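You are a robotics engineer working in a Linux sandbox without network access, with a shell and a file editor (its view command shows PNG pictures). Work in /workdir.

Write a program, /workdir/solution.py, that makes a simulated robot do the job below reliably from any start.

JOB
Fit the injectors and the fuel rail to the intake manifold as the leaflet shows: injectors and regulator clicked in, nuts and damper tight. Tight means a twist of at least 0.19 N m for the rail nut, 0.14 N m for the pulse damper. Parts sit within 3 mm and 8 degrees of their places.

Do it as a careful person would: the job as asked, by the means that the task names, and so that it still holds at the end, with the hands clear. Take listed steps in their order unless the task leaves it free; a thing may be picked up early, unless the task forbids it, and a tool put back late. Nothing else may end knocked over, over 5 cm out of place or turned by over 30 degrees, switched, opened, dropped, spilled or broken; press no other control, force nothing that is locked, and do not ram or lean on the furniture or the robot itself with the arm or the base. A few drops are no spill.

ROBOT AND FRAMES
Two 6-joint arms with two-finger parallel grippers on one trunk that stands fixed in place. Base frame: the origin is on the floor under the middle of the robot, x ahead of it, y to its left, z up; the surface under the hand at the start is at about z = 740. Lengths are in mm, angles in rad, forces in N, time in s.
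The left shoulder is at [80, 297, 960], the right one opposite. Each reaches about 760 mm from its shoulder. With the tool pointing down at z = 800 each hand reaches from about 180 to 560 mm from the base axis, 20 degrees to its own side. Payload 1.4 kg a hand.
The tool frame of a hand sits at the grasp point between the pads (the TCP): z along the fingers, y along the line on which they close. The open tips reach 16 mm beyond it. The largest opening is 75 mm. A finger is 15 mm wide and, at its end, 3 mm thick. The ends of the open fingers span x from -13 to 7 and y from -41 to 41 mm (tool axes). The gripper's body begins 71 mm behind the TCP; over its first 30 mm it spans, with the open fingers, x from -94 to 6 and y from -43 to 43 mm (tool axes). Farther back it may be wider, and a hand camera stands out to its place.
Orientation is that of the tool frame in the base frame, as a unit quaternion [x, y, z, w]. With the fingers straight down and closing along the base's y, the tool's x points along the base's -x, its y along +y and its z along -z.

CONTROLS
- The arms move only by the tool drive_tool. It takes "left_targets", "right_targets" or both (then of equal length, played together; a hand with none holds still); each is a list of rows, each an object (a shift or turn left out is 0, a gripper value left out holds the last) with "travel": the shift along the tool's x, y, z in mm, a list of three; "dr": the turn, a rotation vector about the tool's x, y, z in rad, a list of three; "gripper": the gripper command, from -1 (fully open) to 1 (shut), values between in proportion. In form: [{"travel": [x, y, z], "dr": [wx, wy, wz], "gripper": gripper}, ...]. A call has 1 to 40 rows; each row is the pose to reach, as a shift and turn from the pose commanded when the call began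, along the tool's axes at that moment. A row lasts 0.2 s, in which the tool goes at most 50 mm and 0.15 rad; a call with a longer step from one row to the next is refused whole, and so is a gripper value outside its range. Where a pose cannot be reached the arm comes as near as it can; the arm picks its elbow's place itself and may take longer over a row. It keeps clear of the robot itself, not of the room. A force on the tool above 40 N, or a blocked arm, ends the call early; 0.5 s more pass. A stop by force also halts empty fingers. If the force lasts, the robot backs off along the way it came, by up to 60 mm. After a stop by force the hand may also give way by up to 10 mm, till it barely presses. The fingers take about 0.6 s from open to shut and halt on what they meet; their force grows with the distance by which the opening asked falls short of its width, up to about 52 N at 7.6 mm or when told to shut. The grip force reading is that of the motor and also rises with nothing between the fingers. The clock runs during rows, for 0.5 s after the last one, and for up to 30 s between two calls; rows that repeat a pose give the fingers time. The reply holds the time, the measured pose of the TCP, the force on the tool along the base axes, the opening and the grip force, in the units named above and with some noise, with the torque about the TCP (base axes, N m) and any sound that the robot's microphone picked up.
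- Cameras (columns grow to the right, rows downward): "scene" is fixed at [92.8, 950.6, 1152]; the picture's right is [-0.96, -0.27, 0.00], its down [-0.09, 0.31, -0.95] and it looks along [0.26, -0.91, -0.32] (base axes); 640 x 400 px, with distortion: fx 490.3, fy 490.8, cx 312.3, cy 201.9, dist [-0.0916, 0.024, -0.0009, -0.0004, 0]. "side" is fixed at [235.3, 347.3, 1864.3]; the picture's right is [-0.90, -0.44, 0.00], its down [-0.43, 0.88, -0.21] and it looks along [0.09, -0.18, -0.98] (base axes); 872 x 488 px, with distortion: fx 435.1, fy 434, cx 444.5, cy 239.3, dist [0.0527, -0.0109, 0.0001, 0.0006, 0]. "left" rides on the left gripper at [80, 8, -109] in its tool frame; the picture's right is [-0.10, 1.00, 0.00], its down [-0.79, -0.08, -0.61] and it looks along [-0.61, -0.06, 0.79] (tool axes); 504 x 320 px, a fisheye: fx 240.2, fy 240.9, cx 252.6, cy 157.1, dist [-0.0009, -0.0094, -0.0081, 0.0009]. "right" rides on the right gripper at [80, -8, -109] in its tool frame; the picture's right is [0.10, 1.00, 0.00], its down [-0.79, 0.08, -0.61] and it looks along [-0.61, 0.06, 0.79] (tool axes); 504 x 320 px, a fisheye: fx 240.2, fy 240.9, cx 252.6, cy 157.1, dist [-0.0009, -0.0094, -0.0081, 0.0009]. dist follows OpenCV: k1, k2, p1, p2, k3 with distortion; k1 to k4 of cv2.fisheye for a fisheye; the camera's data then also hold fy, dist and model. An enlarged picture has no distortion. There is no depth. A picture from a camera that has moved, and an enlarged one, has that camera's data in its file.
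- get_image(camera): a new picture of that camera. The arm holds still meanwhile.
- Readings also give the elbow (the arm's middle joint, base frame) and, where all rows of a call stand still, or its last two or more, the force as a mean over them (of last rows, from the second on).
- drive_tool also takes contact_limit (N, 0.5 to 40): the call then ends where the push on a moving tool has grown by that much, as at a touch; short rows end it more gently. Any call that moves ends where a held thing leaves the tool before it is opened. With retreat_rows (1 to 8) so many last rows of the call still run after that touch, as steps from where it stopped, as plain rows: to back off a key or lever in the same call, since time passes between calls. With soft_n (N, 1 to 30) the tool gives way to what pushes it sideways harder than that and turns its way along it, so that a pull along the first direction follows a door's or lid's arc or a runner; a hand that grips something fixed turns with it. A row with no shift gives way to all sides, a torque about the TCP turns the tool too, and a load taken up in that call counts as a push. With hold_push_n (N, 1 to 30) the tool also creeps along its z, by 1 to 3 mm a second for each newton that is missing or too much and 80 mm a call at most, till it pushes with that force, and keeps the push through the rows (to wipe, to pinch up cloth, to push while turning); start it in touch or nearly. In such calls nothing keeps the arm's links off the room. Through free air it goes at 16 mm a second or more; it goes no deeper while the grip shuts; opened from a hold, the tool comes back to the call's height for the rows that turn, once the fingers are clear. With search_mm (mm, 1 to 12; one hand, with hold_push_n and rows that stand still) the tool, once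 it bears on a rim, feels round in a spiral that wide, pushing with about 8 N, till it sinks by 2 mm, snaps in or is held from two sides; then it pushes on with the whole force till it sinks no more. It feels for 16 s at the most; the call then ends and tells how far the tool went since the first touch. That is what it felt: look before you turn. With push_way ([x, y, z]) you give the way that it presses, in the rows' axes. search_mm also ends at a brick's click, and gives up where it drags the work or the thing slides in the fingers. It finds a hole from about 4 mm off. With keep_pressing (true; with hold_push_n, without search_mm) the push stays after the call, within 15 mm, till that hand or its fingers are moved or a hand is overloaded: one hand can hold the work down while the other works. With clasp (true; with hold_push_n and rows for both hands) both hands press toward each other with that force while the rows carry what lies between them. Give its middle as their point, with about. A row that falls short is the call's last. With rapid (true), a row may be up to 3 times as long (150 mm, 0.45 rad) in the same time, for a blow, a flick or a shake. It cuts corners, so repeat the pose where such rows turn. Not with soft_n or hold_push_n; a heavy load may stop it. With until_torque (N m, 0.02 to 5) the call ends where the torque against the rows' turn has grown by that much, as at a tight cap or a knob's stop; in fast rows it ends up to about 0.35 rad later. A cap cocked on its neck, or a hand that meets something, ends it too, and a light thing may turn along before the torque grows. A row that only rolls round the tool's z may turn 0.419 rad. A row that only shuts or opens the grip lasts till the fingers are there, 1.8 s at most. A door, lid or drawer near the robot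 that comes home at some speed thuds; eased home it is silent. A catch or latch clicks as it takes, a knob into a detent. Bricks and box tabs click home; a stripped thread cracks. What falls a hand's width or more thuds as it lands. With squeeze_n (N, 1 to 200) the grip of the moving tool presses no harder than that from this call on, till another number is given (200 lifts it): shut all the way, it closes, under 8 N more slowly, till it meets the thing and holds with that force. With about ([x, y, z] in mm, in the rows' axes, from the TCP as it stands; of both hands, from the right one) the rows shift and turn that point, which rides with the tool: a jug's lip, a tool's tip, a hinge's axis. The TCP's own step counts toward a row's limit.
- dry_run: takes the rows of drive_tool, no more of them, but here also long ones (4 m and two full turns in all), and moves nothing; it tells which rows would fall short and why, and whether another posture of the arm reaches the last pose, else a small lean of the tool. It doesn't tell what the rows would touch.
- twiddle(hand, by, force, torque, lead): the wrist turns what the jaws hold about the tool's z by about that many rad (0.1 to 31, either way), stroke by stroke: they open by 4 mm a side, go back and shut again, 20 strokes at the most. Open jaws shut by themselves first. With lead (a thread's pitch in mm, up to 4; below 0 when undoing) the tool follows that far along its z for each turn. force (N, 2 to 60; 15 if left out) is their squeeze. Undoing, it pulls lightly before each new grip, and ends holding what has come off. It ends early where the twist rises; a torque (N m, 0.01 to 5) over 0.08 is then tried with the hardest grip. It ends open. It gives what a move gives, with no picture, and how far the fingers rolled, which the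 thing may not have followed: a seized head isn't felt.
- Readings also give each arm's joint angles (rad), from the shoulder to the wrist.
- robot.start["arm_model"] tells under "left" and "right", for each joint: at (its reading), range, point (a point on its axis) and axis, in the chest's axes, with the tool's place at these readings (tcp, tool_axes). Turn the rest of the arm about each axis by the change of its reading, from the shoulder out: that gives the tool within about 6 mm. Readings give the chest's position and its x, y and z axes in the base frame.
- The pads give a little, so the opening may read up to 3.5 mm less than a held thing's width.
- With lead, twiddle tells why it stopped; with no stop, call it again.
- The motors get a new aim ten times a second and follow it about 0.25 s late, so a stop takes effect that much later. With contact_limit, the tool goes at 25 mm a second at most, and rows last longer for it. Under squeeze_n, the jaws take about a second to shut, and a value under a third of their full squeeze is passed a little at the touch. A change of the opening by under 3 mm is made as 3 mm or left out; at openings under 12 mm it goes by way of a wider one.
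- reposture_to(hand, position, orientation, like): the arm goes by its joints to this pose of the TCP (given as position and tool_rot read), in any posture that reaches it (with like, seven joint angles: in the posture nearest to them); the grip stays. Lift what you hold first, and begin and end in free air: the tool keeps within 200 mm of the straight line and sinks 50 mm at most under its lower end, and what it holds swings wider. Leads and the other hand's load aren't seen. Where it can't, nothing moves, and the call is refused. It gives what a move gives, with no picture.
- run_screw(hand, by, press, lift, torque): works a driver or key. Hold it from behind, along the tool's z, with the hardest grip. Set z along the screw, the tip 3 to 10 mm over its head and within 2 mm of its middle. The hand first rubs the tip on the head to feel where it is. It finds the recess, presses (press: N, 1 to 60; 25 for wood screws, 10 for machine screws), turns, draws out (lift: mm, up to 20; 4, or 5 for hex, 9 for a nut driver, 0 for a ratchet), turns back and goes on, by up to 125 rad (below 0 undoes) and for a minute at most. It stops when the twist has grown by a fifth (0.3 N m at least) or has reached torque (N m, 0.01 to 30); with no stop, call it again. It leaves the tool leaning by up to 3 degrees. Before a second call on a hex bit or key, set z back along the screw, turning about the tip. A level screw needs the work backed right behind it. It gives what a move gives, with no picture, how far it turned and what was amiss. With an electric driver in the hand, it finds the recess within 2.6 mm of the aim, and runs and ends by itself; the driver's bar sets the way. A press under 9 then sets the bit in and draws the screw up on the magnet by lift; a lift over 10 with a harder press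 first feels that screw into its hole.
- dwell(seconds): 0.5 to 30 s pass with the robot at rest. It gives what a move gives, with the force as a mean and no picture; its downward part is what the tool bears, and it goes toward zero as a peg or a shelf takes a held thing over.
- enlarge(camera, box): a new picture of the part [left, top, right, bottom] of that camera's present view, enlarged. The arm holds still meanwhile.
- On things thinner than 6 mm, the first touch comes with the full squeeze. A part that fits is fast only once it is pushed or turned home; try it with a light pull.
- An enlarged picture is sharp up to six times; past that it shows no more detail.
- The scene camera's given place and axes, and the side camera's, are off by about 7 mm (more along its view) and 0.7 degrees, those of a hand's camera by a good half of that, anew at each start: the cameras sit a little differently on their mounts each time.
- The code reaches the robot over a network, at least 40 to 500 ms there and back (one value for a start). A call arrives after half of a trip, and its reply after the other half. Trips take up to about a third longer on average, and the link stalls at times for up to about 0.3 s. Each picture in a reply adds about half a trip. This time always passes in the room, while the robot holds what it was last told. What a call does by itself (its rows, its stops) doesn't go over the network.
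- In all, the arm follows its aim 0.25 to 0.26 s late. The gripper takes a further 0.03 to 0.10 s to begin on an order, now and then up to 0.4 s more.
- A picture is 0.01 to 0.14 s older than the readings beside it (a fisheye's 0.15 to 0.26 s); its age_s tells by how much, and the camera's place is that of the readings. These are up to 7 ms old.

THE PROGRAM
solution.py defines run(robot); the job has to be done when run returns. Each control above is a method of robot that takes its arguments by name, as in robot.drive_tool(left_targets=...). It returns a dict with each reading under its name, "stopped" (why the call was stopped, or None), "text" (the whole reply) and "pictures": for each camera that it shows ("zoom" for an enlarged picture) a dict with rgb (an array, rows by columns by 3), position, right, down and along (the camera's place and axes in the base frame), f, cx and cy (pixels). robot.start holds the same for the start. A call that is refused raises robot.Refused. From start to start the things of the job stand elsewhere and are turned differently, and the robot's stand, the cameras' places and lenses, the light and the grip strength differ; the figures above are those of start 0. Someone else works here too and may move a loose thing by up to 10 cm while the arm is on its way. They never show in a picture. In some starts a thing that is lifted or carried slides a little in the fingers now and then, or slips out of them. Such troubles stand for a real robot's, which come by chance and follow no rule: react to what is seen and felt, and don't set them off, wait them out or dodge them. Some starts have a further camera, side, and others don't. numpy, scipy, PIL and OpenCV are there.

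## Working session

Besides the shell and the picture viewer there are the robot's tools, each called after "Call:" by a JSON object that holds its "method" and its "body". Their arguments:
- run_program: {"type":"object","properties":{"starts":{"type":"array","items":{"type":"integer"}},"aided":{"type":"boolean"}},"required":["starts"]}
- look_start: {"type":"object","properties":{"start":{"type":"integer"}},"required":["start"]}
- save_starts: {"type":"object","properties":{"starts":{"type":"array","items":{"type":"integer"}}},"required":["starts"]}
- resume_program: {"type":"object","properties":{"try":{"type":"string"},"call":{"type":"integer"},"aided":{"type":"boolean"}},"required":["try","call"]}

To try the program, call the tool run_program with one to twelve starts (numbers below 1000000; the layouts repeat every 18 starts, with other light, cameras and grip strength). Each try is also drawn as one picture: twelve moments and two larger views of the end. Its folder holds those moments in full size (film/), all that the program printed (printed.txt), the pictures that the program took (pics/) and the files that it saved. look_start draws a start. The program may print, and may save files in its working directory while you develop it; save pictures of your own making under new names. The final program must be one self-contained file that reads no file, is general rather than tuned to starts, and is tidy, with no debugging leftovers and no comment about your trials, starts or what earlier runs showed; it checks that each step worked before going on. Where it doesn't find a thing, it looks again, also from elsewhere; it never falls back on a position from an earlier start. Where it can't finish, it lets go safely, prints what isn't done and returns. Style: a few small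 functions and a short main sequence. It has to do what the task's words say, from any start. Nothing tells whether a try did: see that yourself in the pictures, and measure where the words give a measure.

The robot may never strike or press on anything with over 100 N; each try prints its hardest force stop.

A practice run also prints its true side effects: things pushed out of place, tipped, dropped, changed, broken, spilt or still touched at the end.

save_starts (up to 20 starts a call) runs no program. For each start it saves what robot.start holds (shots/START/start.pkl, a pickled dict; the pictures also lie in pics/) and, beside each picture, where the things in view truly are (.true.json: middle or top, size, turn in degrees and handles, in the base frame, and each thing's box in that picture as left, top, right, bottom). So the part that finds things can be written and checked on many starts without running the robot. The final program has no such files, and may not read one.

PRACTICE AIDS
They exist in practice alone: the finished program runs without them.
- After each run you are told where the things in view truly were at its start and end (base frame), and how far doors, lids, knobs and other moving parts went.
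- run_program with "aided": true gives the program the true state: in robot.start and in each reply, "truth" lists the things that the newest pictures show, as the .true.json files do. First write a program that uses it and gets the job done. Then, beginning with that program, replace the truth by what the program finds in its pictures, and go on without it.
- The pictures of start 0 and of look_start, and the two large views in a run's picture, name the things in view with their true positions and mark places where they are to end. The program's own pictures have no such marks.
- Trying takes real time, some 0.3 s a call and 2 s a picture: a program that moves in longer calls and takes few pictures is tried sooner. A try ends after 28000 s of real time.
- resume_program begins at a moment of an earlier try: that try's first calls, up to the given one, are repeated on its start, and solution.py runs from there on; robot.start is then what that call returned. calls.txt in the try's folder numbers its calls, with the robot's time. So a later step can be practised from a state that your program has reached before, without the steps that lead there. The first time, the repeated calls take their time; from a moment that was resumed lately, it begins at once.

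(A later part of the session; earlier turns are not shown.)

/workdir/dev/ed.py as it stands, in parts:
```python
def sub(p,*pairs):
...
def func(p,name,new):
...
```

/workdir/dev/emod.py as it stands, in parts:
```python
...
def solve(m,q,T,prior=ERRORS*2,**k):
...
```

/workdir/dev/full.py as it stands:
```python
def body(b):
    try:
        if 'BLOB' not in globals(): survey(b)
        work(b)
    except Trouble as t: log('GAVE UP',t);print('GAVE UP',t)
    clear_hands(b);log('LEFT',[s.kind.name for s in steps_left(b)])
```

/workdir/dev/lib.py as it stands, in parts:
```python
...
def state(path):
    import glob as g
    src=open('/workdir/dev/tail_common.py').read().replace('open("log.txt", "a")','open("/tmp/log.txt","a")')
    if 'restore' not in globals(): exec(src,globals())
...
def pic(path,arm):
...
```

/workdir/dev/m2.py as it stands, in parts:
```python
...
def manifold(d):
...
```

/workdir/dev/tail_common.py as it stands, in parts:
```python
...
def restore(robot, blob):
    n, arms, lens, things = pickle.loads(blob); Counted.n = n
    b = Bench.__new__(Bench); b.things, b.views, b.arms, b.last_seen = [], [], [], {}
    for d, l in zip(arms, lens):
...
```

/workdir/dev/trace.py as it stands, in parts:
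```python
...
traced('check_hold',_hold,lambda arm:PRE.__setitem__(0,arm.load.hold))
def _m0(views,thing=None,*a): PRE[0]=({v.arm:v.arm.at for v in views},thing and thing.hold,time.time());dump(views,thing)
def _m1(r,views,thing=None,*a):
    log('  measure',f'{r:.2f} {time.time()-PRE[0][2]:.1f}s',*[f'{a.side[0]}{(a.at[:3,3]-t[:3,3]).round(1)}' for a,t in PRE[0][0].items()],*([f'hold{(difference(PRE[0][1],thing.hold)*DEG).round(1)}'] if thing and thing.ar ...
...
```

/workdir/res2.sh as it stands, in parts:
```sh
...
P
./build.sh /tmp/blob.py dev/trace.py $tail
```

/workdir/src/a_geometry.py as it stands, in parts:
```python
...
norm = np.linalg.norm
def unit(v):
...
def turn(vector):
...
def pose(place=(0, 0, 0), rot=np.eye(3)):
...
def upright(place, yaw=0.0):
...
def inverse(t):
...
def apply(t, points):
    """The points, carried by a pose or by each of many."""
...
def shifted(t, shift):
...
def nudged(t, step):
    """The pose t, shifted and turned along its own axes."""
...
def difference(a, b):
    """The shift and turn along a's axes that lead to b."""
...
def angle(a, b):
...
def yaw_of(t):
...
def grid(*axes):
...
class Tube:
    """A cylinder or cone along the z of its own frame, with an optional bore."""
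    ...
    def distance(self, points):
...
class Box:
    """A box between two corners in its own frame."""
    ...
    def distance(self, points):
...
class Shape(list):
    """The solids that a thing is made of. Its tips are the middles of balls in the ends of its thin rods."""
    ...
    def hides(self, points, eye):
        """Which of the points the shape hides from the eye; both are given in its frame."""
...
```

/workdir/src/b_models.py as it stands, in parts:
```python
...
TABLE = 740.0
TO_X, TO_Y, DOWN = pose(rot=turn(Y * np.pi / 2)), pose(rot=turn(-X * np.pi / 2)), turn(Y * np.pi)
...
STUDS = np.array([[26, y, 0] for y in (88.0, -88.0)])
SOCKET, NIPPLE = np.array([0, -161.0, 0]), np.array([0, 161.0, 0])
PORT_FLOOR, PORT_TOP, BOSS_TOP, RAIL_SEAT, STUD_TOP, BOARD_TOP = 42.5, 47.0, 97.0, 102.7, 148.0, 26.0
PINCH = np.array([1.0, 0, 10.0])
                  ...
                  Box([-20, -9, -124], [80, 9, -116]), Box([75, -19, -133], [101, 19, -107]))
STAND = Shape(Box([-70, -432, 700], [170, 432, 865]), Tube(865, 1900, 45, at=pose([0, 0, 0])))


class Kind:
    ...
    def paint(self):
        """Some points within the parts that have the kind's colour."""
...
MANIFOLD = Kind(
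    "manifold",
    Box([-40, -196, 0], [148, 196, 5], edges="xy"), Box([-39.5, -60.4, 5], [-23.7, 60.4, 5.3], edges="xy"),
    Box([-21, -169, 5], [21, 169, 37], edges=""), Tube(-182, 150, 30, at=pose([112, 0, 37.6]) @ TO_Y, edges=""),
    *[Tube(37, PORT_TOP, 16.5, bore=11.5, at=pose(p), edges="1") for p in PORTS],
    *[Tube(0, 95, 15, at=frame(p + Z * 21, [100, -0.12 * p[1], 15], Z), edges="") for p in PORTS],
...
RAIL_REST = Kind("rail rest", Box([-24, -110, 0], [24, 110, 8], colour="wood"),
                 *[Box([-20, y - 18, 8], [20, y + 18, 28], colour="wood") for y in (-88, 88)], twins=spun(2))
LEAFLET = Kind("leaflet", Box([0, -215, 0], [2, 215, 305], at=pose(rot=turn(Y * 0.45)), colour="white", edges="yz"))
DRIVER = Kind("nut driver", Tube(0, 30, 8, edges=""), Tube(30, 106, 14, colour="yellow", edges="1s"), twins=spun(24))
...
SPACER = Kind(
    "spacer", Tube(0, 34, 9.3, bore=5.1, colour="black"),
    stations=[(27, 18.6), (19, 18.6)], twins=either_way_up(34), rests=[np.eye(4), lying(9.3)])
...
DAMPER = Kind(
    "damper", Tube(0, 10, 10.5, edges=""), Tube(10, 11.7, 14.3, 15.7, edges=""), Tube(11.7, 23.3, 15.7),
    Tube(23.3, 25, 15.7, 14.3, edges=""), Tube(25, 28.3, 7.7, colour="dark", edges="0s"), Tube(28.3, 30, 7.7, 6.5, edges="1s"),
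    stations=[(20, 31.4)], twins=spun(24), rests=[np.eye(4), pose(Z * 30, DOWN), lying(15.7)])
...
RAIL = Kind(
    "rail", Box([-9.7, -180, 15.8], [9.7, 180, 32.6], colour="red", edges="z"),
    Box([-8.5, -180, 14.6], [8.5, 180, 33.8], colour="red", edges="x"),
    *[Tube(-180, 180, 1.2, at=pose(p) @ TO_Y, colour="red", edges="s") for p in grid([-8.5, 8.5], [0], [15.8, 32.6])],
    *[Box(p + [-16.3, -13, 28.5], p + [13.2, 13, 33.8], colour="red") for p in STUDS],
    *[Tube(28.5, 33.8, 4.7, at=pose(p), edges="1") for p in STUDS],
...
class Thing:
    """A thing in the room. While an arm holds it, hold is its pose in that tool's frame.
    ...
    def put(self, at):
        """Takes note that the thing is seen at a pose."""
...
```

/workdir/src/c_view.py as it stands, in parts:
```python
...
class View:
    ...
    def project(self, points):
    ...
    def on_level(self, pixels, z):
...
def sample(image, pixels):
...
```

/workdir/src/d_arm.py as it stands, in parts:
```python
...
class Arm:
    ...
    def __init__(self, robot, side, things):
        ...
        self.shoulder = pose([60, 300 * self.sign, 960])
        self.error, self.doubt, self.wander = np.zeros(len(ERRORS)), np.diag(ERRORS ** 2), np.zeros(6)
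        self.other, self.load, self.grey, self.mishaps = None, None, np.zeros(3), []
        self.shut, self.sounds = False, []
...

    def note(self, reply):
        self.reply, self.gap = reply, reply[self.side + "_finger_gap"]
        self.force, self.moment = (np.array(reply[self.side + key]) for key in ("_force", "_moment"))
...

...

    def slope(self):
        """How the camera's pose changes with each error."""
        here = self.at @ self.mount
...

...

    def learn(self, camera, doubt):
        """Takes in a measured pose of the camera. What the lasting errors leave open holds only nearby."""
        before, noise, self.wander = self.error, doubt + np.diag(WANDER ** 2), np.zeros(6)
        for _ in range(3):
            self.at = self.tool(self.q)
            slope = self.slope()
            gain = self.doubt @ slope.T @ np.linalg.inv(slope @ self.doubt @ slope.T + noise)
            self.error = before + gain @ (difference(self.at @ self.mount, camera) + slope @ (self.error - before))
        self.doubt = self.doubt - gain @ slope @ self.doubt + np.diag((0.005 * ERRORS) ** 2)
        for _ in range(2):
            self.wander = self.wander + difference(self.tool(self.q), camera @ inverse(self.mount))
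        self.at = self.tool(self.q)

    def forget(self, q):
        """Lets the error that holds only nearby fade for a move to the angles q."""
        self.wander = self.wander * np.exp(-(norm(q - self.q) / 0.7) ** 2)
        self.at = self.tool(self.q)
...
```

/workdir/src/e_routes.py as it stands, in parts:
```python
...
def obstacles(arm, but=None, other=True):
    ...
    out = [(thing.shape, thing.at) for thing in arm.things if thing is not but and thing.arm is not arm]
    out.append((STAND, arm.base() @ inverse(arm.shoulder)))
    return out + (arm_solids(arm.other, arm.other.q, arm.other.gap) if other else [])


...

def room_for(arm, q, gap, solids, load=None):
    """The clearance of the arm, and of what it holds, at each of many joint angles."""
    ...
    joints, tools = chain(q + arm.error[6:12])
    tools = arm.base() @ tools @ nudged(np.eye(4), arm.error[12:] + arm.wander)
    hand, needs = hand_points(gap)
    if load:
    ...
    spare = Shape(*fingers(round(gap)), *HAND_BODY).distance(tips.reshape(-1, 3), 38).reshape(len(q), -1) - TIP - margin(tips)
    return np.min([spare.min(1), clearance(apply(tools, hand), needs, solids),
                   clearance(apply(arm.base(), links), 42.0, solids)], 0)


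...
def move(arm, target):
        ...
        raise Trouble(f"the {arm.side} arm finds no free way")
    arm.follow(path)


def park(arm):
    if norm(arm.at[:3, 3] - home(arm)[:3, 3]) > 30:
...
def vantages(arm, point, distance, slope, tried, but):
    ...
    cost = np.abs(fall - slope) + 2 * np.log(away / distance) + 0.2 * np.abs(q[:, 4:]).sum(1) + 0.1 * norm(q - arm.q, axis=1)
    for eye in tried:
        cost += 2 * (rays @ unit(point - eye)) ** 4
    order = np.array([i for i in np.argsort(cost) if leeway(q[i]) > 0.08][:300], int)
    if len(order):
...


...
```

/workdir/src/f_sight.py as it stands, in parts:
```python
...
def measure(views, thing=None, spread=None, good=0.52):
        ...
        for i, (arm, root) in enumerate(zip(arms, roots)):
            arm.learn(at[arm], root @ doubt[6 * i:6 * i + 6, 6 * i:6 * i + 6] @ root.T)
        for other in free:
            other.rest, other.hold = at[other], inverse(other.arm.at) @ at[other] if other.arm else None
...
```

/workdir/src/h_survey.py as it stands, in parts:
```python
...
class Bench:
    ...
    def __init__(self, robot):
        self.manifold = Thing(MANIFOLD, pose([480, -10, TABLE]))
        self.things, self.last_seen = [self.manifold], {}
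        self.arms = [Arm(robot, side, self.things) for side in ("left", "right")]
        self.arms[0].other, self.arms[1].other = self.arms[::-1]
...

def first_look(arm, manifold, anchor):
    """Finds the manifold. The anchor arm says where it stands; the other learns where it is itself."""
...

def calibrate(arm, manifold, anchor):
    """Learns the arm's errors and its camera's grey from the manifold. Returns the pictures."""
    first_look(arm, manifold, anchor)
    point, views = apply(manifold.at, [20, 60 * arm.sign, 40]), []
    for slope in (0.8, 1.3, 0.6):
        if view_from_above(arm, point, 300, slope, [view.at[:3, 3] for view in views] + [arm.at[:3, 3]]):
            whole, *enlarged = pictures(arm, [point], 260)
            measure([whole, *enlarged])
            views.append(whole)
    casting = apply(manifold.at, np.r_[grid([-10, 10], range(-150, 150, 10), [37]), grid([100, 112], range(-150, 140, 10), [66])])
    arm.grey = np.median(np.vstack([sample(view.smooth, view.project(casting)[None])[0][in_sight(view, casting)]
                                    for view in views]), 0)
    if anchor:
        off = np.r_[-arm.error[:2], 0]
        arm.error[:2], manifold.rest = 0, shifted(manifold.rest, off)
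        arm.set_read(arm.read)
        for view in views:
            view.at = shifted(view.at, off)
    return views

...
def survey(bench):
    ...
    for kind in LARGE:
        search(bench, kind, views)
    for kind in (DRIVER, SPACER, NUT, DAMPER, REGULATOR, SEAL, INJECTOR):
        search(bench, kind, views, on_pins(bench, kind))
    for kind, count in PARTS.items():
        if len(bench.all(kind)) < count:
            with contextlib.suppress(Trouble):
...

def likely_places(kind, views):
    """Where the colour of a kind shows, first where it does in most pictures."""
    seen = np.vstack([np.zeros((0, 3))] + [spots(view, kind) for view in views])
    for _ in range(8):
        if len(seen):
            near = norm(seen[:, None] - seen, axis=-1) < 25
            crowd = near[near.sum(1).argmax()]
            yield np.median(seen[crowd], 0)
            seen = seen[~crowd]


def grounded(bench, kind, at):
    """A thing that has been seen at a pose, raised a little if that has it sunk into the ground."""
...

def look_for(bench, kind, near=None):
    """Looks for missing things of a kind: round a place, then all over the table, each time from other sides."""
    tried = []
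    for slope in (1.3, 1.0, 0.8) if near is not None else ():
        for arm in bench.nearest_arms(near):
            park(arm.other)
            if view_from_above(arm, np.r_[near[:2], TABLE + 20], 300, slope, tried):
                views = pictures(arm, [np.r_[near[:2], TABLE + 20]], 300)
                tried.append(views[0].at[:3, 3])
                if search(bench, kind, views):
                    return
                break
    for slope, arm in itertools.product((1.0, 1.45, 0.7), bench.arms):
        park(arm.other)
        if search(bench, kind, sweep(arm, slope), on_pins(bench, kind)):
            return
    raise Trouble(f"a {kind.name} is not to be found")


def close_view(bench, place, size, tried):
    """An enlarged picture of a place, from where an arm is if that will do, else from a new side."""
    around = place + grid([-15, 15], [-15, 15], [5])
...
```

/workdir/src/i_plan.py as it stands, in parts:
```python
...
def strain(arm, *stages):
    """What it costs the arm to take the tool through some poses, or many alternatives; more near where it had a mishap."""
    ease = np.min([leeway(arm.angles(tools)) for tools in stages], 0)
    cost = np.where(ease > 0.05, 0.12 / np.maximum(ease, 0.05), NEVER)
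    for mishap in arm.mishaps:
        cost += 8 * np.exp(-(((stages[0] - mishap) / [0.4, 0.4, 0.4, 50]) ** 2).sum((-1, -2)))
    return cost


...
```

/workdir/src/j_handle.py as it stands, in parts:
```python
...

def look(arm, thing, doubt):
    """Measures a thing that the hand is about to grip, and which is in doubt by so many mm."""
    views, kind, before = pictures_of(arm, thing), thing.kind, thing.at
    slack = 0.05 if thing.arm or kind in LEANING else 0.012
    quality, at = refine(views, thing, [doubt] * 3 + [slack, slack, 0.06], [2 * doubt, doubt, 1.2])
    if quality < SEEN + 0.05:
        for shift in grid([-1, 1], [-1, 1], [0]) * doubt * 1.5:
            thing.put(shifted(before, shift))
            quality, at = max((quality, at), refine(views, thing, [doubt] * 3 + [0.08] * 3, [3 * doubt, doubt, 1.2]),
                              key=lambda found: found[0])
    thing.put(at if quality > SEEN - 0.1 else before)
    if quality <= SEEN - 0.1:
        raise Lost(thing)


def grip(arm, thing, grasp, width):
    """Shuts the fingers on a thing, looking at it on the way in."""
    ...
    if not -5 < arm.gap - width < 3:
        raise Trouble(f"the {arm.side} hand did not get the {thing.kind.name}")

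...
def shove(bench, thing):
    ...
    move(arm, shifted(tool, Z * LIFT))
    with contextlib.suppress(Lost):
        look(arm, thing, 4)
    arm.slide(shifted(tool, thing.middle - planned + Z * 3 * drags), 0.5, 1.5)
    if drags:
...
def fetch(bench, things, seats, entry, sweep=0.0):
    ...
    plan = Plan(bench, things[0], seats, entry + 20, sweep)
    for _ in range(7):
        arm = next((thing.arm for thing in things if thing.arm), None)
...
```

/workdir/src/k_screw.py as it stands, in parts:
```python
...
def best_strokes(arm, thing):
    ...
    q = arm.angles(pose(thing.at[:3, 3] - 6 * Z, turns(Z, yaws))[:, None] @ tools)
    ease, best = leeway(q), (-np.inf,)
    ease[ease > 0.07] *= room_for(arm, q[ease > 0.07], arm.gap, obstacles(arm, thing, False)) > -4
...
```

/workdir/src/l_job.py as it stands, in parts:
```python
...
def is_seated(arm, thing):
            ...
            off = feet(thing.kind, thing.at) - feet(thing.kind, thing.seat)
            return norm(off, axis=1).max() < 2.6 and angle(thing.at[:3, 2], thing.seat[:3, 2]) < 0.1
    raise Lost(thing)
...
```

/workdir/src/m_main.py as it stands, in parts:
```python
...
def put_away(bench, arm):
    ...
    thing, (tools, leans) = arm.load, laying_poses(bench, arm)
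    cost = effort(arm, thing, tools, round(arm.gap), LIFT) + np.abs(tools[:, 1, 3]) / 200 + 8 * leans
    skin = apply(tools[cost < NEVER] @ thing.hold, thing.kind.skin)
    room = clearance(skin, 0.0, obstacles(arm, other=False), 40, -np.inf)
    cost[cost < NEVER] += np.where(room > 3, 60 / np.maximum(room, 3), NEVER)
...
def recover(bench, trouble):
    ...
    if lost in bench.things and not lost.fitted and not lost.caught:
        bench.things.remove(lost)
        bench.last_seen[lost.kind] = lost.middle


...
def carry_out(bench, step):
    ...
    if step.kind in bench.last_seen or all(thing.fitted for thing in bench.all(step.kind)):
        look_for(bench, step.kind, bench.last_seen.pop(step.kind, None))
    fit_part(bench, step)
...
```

```bash
cd /workdir && python3 - <<'E'
import sys;sys.path.insert(0,'dev')
from ed import *
sub('src/b_models.py',
 ("np.array([0, -161.0, 0]), np.array([0, 161.0, 0])","np.array([0, -160.0, 0]), np.array([0, 160.0, 0])"),
 ("STAND = Shape(Box([-70, -432, 700], [170, 432, 865]), Tube(865, 1900, 45, at=pose([0, 0, 0])))\n",
  '''STAND = Shape(Box([-70, -432, 700], [170, 432, 865]), Tube(865, 1900, 45))
# From the manifold: the walls and the next workplace, and the corners of the table between them.
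ROOM = [Shape(Box(low, high)) for low, high in (
    ([-700, -700, -100], [700, -590, 900]), ([550, -700, -100], [700, 1200, 900]),
    ([-110, 525, 0], [120, 700, 65]), ([-200, 700, 0], [400, 1200, 350]))]
WORKPLACE = np.array([[-210, -560], [440, 530]])
'''))
func('src/d_arm.py','leeway','')
sub('src/d_arm.py',
 ('''    def slope(self):
''','''    def leeway(self, q):
        """How far the joints are from their stops, and the arm from being straight, where its errors grow."""
        straight = (q[..., 2] - BEND - 0.15 - 5 * max(0, abs(self.error[9]) - 0.045)) / 2
        return np.minimum(np.minimum(np.minimum(q - LOW, HIGH - q).min(-1), straight), 1.3 - np.abs(q[..., 4]))

    def shyness(self, tools):
        """A cost for poses near those where the arm has had a mishap."""
        return sum(8 * np.exp(-(((tools - mishap) / [0.4, 0.4, 0.4, 50]) ** 2).sum((-1, -2))) for mishap in self.mishaps)

    def slope(self):
'''),
 ('''        self.error, self.doubt, self.wander = np.zeros(len(ERRORS)), np.diag(ERRORS ** 2), np.zeros(6)
        self.other,''','''        self.unlearn()
        self.other,'''),
 ('''    def note(self, reply):
''','''    def unlearn(self):
        self.error, self.doubt, self.wander = np.zeros(len(ERRORS)), np.diag(ERRORS ** 2), np.zeros(6)

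    def note(self, reply):
'''))
func('src/d_arm.py','learn','''
    def learn(self, camera, doubt):
        """Takes in a measured pose of the camera. What the lasting errors leave open, or is a surprise, holds only nearby."""
        before, noise, self.wander = self.error, doubt + np.diag(WANDER ** 2), np.zeros(6)
        for _ in range(3):
            self.at = self.tool(self.q)
            slope = self.slope()
            miss, expected = difference(self.at @ self.mount, camera) + slope @ (self.error - before), slope @ self.doubt @ slope.T
            surprise = max(1, miss @ np.linalg.solve(expected + noise, miss) / 20)
            gain = self.doubt @ slope.T @ np.linalg.inv(expected + noise * surprise ** 2)
            self.error = before + gain @ miss
        self.doubt = self.doubt - gain @ slope @ self.doubt + np.diag((0.005 * ERRORS) ** 2)
        for _ in range(2):
            self.wander = self.wander + difference(self.tool(self.q), camera @ inverse(self.mount))
        self.at = self.tool(self.q)
''')
sub('src/e_routes.py',
 ("    out.append((STAND, arm.base() @ inverse(arm.shoulder)))\n",
  "    out += [(STAND, arm.base() @ inverse(arm.shoulder))] + [(shape, arm.things[0].at) for shape in ROOM]\n"),
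 ('''def room_for(''','''def own_room(joints, tools):
    """How much room the camera and the fingertips leave to the arm's own shoulder and upper arm."""
    shares = np.linspace(0, 1, 8)[:, None]
    limb = np.concatenate(np.broadcast_arrays(joints[:, :1] * shares, -90 * Z * shares), 1)
    return norm(apply(tools, [[88, 0, -120], PINCH])[:, :, None] - limb[:, None], axis=-1).min((1, 2)) - 80


def room_for('''),
 ("    tools = arm.base() @ tools @ nudged(np.eye(4), arm.error[12:] + arm.wander)\n",
  "    own, tools = own_room(joints, tools), arm.base() @ tools @ nudged(np.eye(4), arm.error[12:] + arm.wander)\n"),
 ("np.min([spare.min(1), clearance","np.min([own, spare.min(1), clearance"),
 ('''    arm.follow(path)


def park''','''    arm.mishaps.append(target)
    arm.follow(path)
    if norm(arm.force) > 14:
        raise Trouble(f"the {arm.side} arm has met something")
    arm.mishaps.pop()


def park'''),
 ("    for eye in tried:\n        cost += 2 * (rays @ unit(point - eye)) ** 4\n",
  "    cost += arm.shyness(tools) + sum(2 * (rays @ unit(point - eye)) ** 4 for eye in tried)\n"),
 ("if leeway(q[i]) > 0.08]","if arm.leeway(q[i]) > 0.08]"))
sub('src/i_plan.py',
 ('''    ease = np.min([leeway(arm.angles(tools)) for tools in stages], 0)
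    cost = np.where(ease > 0.05, 0.12 / np.maximum(ease, 0.05), NEVER)
    for mishap in arm.mishaps:
        cost += 8 * np.exp(-(((stages[0] - mishap) / [0.4, 0.4, 0.4, 50]) ** 2).sum((-1, -2)))
    return cost
''','''    ease = np.min([arm.leeway(arm.angles(tools)) for tools in stages], 0)
    return np.where(ease > 0.05, 0.12 / np.maximum(ease, 0.05), NEVER) + arm.shyness(stages[0])
'''),("or many alternatives; more near where it had a mishap.","or through many alternatives."))
sub('src/k_screw.py',("ease, best = leeway(q)","ease, best = arm.leeway(q)"))
sub('src/f_sight.py',
 ("            arm.learn(at[arm], root @ doubt[6 * i:6 * i + 6, 6 * i:6 * i + 6] @ root.T)\n",
  "            arm.learn(at[arm], root @ doubt[6 * i:6 * i + 6, 6 * i:6 * i + 6] @ root.T * (1 if sure[i] > 0.5 else 100))\n"))
func('src/g_find.py','spots','''
def crowds(view, mask, size):
    """The rays through the densest parts of a mask, for patches of some mm, and where they meet the ground."""
    eye, middle = view.at[:3, 3], view.rays(view.size * [0.5, 0.2 if view.model == "fisheye" else 0.5])[0]
    size = view.focal[0] * size * max(-middle[2], 0.3) / (eye[2] - TABLE)
    share = cv2.GaussianBlur(mask, (0, 0), size)
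    tops = (share == ndimage.maximum_filter(share, int(3 * size) + 3)) & (share > 0.08)
    pixels = np.argwhere(tops)[np.argsort(-share[tops])][:80, ::-1]
    rays = view.rays(np.vstack([view.centre, pixels]))[1:]
    rays = rays[view.inside(pixels, 2) & (rays[:, 2] < -0.3)]
    return rays, first_hit(view.arm.things, eye, rays)


def at_workplace(things, places, margin=0):
    local = apply(inverse(things[0].at), places)[:, :2]
    return ((local > WORKPLACE[0] + margin) & (local < WORKPLACE[1] - margin)).all(1)


def spots(view, kind, count=6):
    """The likeliest places of a thing of this kind, by its colour, that no known thing explains."""
    rays, hits = crowds(view, coloured(view, kind.colour), min(kind.paint.std(0).max() * 0.7, 30))
    places = hits + rays * apply(kind.rests[0], kind.paint)[:, 2].mean() / rays[:, 2:]
    free = at_workplace(view.arm.things, places)
    for thing in view.arm.things:
        place, hit, eye = (apply(inverse(thing.at), points) for points in (places, hits, view.at[:3, 3]))
        if thing.kind.colour == kind.colour:
            free &= ~thing.shape.hides(hit, eye) & (thing.shape.distance(hit, 10) > 3)
        if thing.kind not in BASES:
            free &= thing.shape.distance(place, 10) > 2
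    return places[free][:count]


def blots(view, kind):
    """The places on the bare table where the picture shows edges; a grey thing has no colour to tell it by."""
    columns, rows = (np.arange(1.5, size, 4) for size in view.size)
    points = view.on_level(grid(rows, columns)[:, ::-1], TABLE + 1)
    bare = at_workplace(view.arm.things, points, 15)
    bare[bare] = ~unseen(view.arm, points[bare], view.at[:3, 3])
    bare = cv2.resize(bare.reshape(len(rows), -1).astype(np.float32), view.size) * open_pixels(view)
    edges = norm(np.array(np.gradient(view.smooth.mean(-1))), axis=0) > 0.05
    rays, hits = crowds(view, cv2.erode(bare, np.ones((13, 13))) * edges, 0.4 * kind.shape.reach)
    return (hits + rays * kind.shape.middle[2] / rays[:, 2:])[:3]
''')
func('src/h_survey.py','first_look','''
def first_look(arm, manifold, anchor, out, across, tilt):
    """Finds the manifold. The anchor arm says where it stands; the other learns where it is itself."""
    with keeping_high(arm):
        move(arm, pose([out, across * arm.sign, 1040], turn(-Z * 0.35 * arm.sign) @ DOWN @ turn(-Y * tilt)))
    arm.unlearn()
    arm.rest()
    view = arm.picture()
    sure, camera, doubt = first_sight(view, manifold, 150 if anchor else 70)
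    if sure > 0.6:
        off = (apply(view.at @ inverse(camera), manifold.middle) - manifold.middle) * [anchor, anchor, 0]
        manifold.rest = shifted(manifold.rest, off)
        arm.doubt[:2, :2] += np.eye(2) * (30 if anchor else 10) ** 2
        arm.learn(shifted(camera, off), doubt)
    return sure > 0.6


def further_looks(arm, manifold):
    """Measures the manifold from some more sides. Returns the pictures if they bear out the first look."""
    point, views, sure = apply(manifold.at, [20, 60 * arm.sign, 40]), [], []
    for slope in (0.8, 1.3, 0.6):
        if view_from_above(arm, point, 300, slope, [view.at[:3, 3] for view in views] + [arm.at[:3, 3]]):
            whole, *enlarged = pictures(arm, [point], 260)
            sure.append(measure([whole, *enlarged], good=0.65))
            views.append(whole)
    return views if np.median(sure or 0) > 0.6 else []
''')
func('src/h_survey.py','calibrate','''
def calibrate(arm, manifold, anchor):
    """Learns the arm's errors and its camera's grey from the manifold. Returns the pictures."""
    for start in ((370, 110, 0.15), (400, 180, 0.3), (330, 60, 0.1), (420, 80, 0.2), (350, 150, 0.25)):
        if views := first_look(arm, manifold, anchor, *start) and further_looks(arm, manifold):
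            break
    else:
        raise Trouble("the manifold is not to be seen")
    casting = apply(manifold.at, np.r_[grid([-10, 10], range(-150, 150, 10), [37]), grid([100, 112], range(-150, 140, 10), [66])])
    arm.grey = np.median(np.vstack([sample(view.smooth, view.project(casting)[None])[0][in_sight(view, casting)]
                                    for view in views]), 0)
    if anchor:
        off = np.r_[-arm.error[:2], 0]
        arm.error[:2], manifold.rest = 0, shifted(manifold.rest, off)
        arm.set_read(arm.read)
        for view in views:
            view.at = shifted(view.at, off)
    return views
''')
sub('src/h_survey.py',
 ("        self.things, self.last_seen = [self.manifold], {}\n","        self.things, self.lost, self.last_seen = [self.manifold], [], {}\n"),
 ('''        search(bench, kind, views)
    for kind in (DRIVER''','''        search(bench, kind, views)
    if not bench.all(RAIL_REST):
        bench.things += [Thing(RAIL_REST, upright([*rail.at[:2, 3], TABLE], yaw_of(rail.at)))
                         for rail in bench.all(RAIL) if 8 < rail.at[2, 3] - TABLE < 30 and rail.at[2, 2] > 0.9]
    for kind in (DRIVER'''))
func('src/h_survey.py','likely_places','''
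def likely_places(kind, views):
    """Where there are signs of a thing of the kind, first where there are in most pictures."""
    for signs in (blots, spots) if kind is DAMPER else (spots, blots):
        seen = np.vstack([np.zeros((0, 3))] + [signs(view, kind) for view in views])
        for _ in range(8 if signs is spots else 3):
            if len(seen):
                near = norm(seen[:, None] - seen, axis=-1) < 25
                crowd = near[near.sum(1).argmax()]
                yield np.median(seen[crowd], 0)
                seen = seen[~crowd]
''')
func('src/h_survey.py','search','''
def credible(bench, thing, quality):
    """Whether a find is a further thing. The manifold's shadows look like dark parts; what is lost twice is not there."""
    def nearby(others, gap):
        return sum(other.kind is thing.kind and norm(other.middle - thing.middle) < gap for other in others)

    shaded = thing.kind in (SPACER, DAMPER) and MANIFOLD.shape.distance(apply(inverse(bench.manifold.at), [thing.middle])) < 25
    return quality > SEEN + 0.14 * shaded and not nearby(bench.things, 10) and nearby(bench.lost, 15) < 2


def search(bench, kind, views, places=()):
    """Finds things of the kind at some places or where wide pictures hint at them. Tells whether all are known."""
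    if kind in LARGE:
        quality, at = find_leaflet(views, bench.manifold) if kind is LEAFLET else find_large(views, kind)
        bench.things += [grounded(bench, kind, at)] if quality > LARGE[kind] else []
        return bool(bench.all(kind))
    for place in itertools.chain(places, likely_places(kind, views)):
        if all(thing.shape.distance(apply(inverse(thing.at), [place]))[0] > 6 for thing in bench.all(kind)):
            quality, at = inspect(bench, kind, place)
            if quality > SEEN and credible(bench, Thing(kind, at), quality):
                bench.things.append(grounded(bench, kind, at))
        if len(bench.all(kind)) >= PARTS[kind]:
            return True
    return False
''')
func('src/h_survey.py','look_for','''
def look_for(bench, kind, near=None):
    """Looks for missing things of a kind: round a place, then all over the table, each time from other sides."""
    tried = []
    for slope in (1.3, 1.0, 0.8) if near is not None else ():
        place = np.r_[near[:2], ground(bench.things, near) + 12]
        for arm in bench.nearest_arms(near):
            park(arm.other)
            if view_from_above(arm, place, 300, slope, tried):
                views = pictures(arm, [place], 300)
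                if search(bench, kind, views, [place] * (not tried and near[2] < place[2] + 20)):
                    return
                tried.append(views[0].at[:3, 3])
                break
    for slope, arm in itertools.product((1.0, 1.45, 0.7), bench.arms):
        park(arm.other)
        if search(bench, kind, sweep(arm, slope), on_pins(bench, kind)):
            return
    bench.lost.clear()
    raise Trouble(f"a {kind.name} is not to be found")
''')
func('src/j_handle.py','look','''
def look(arm, thing, doubt):
    """Measures a thing that the hand is about to grip, and which is in doubt by so many mm."""
    views, before, middle = pictures_of(arm, thing), thing.at, thing.middle
    slack = 0.05 if thing.arm or thing.kind in LEANING else 0.012
    quality, at = refine(views, thing, [doubt] * 3 + [slack, slack, 0.06], [2 * doubt, doubt, 1.2])
    for size, shift in itertools.product((1.5, 4), grid([-1, 1], [-1, 1], [0])):
        if quality < SEEN + 0.05 or size < 2 and quality < SEEN + 0.1:
            thing.put(shifted(before, shift * size * doubt))
            quality, at = max((quality, at), refine(views, thing, [doubt] * 3 + [0.08] * 3, [3 * doubt, doubt, 1.2]),
                              key=lambda found: found[0])
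    seen = quality > SEEN - 0.1 + 0.007 * np.clip(norm(apply(at, thing.shape.middle) - middle) - 5, 0, 20)
    thing.put(at if seen else before)
    if not seen:
        raise Lost(thing)
''')
sub('src/j_handle.py',
 ("    with contextlib.suppress(Lost):\n        look(arm, thing, 4)\n","    look(arm, thing, 4)\n"),
 ('''        raise Trouble(f"the {arm.side} hand did not get the {thing.kind.name}")''',
  '''        raise Lost(thing, f"is not in the {arm.side} hand's grip")'''))
sub('src/l_job.py',
 ('''            return norm(off, axis=1).max() < 2.6 and angle(thing.at[:3, 2], thing.seat[:3, 2]) < 0.1''',
  '''            return (np.abs(off) < [4, 4, 2.6]).all() and angle(thing.at[:3, 2], thing.seat[:3, 2]) < 0.1'''))
sub('src/m_main.py',
 ("np.abs(tools[:, 1, 3]) / 200 + 8 * leans","np.abs(tools[:, 1, 3]) / 400 + 8 * leans"),
 ("obstacles(arm, other=False), 40, -np.inf)","obstacles(arm, other=False), 70, -np.inf)"),
 ("        bench.things.remove(lost)\n","        bench.things.remove(lost)\n        bench.lost.append(lost)\n"))
sub('dev/tail_common.py',("b.things, b.views, b.arms, b.last_seen = [], [], [], {}","b.things, b.lost, b.arms, b.last_seen = [], [], [], {}"))
sub('dev/trace.py',("def _m0(views,thing=None,*a):","def _m0(views,thing=None,*a,**k):"),("def _m1(r,views,thing=None,*a):","def _m1(r,views,thing=None,*a,**k):"))
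E
grep -n "leeway" src/*.py | grep -v "arm.leeway\|def leeway"; ./build.sh dev/trace.py dev/full.py
cat > /tmp/t3.py <<'E'
import sys;sys.path.insert(0,'dev')
from lib import *
import time
b=state('runs/048_start41/st/199*_trouble.pkl');arm=b.arms[1]
print([t.kind.name for t in b.things if not t.fitted]);print('true',np.array([336,-404,755])-[425,0,740]+b.manifold.at[:3,3])
for n in (1955,1958,1961,1964,1967,2028,2031,2034):
    v=pic(f'runs/048_start41/pics/{n}_right.png',arm);t=time.time()
    print(n,blots(v,DAMPER).round().tolist(),round(time.time()-t,2))
for a in b.arms: print(room_for(a,a.angles(home(a))[None],75,obstacles(a)),own_room(*chain(a.angles(home(a))[None])))
E
OMP_NUM_THREADS=1 python3 /tmp/t3.py
```

```text
2443 solution.py
['manifold', 'seal board', 'fittings board', 'rail rest', 'leaflet', 'nut driver']
true [ 319.61 -409.33  755.  ]
1955 [[647.0, -346.0, 755.0], [728.0, -246.0, 755.0], [336.0, -206.0, 755.0]] 0.09
1958 [[319.0, -411.0, 755.0], [733.0, -331.0, 755.0]] 0.08
1961 [[542.0, -263.0, 755.0], [753.0, -322.0, 755.0]] 0.06
1964 [[764.0, -330.0, 755.0], [660.0, -304.0, 755.0]] 0.03
1967 [[752.0, -275.0, 755.0], [695.0, -305.0, 755.0]] 0.07
2028 [[558.0, -360.0, 755.0], [746.0, -172.0, 755.0]] 0.1
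2031 [[313.0, -410.0, 755.0]] 0.09
2034 [[527.0, -268.0, 755.0], [693.0, -316.0, 755.0]] 0.05
[25.] [60.62]
[25.] [58.55]
```

```bash
cd /workdir && python3 - <<'E'
import sys;sys.path.insert(0,'dev')
from ed import *
sub('src/b_models.py',("WORKPLACE = np.array([[-210, -560], [440, 530]])\n","WORKPLACE, BEFORE_LEAFLET = ([-210, -560], [440, 530]), ([-190, -540], [250, 510])\n"),
 ("# From the manifold: the walls and the next workplace, and the corners of the table between them.","# From the manifold: the walls and the next workplace, and the corners of parts of the table between them."))
func('src/g_find.py','at_workplace','''
def lies_within(things, places, corners):
    local = apply(inverse(things[0].at), places)[:, :2]
    return ((local > corners[0]) & (local < corners[1])).all(1)
''')
sub('src/g_find.py',("at_workplace(view.arm.things, places)","lies_within(view.arm.things, places, WORKPLACE)"),("at_workplace(view.arm.things, points, 15)","lies_within(view.arm.things, points, BEFORE_LEAFLET)"))
sub('src/h_survey.py',("range(8 if signs is spots else 3)","range(7)"),
 ("[place] * (not tried and near[2] < place[2] + 20)","[] if tried or near[2] > place[2] + 20 else [place]"))
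func('src/h_survey.py','credible','''
def credible(bench, thing, quality):
    """Whether a find is a further thing. It takes more in the manifold's shadows, and where finds have come to nothing."""
    def nearby(others, gap):
        return sum(other.kind is thing.kind and norm(other.middle - thing.middle) < gap for other in others)

    shaded = thing.kind in (SPACER, DAMPER) and MANIFOLD.shape.distance(apply(inverse(bench.manifold.at), [thing.middle])) < 25
    return not nearby(bench.things, 10) and (quality > SEEN + 0.14 or not shaded and nearby(bench.lost, 15) < 2)
''')
sub('src/j_handle.py',('''        raise Lost(thing, f"is not in the {arm.side} hand's grip")''',
 '''        raise Trouble(f"the {thing.kind.name} does not change hands") if thing.arm else Lost(thing, "is not in the grip")'''))
E
./build.sh dev/trace.py dev/full.py; python3 -m pyflakes solution.py 2>&1 | head; OMP_NUM_THREADS=1 python3 /tmp/t3.py | head -4
```

```text
2443 solution.py
python3.13: No module named pyflakes
['manifold', 'seal board', 'fittings board', 'rail rest', 'leaflet', 'nut driver']
true [ 319.61 -409.33  755.  ]
1955 [[562.0, -326.0, 755.0], [336.0, -206.0, 755.0]] 0.08
1958 [[319.0, -411.0, 755.0]] 0.08
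```

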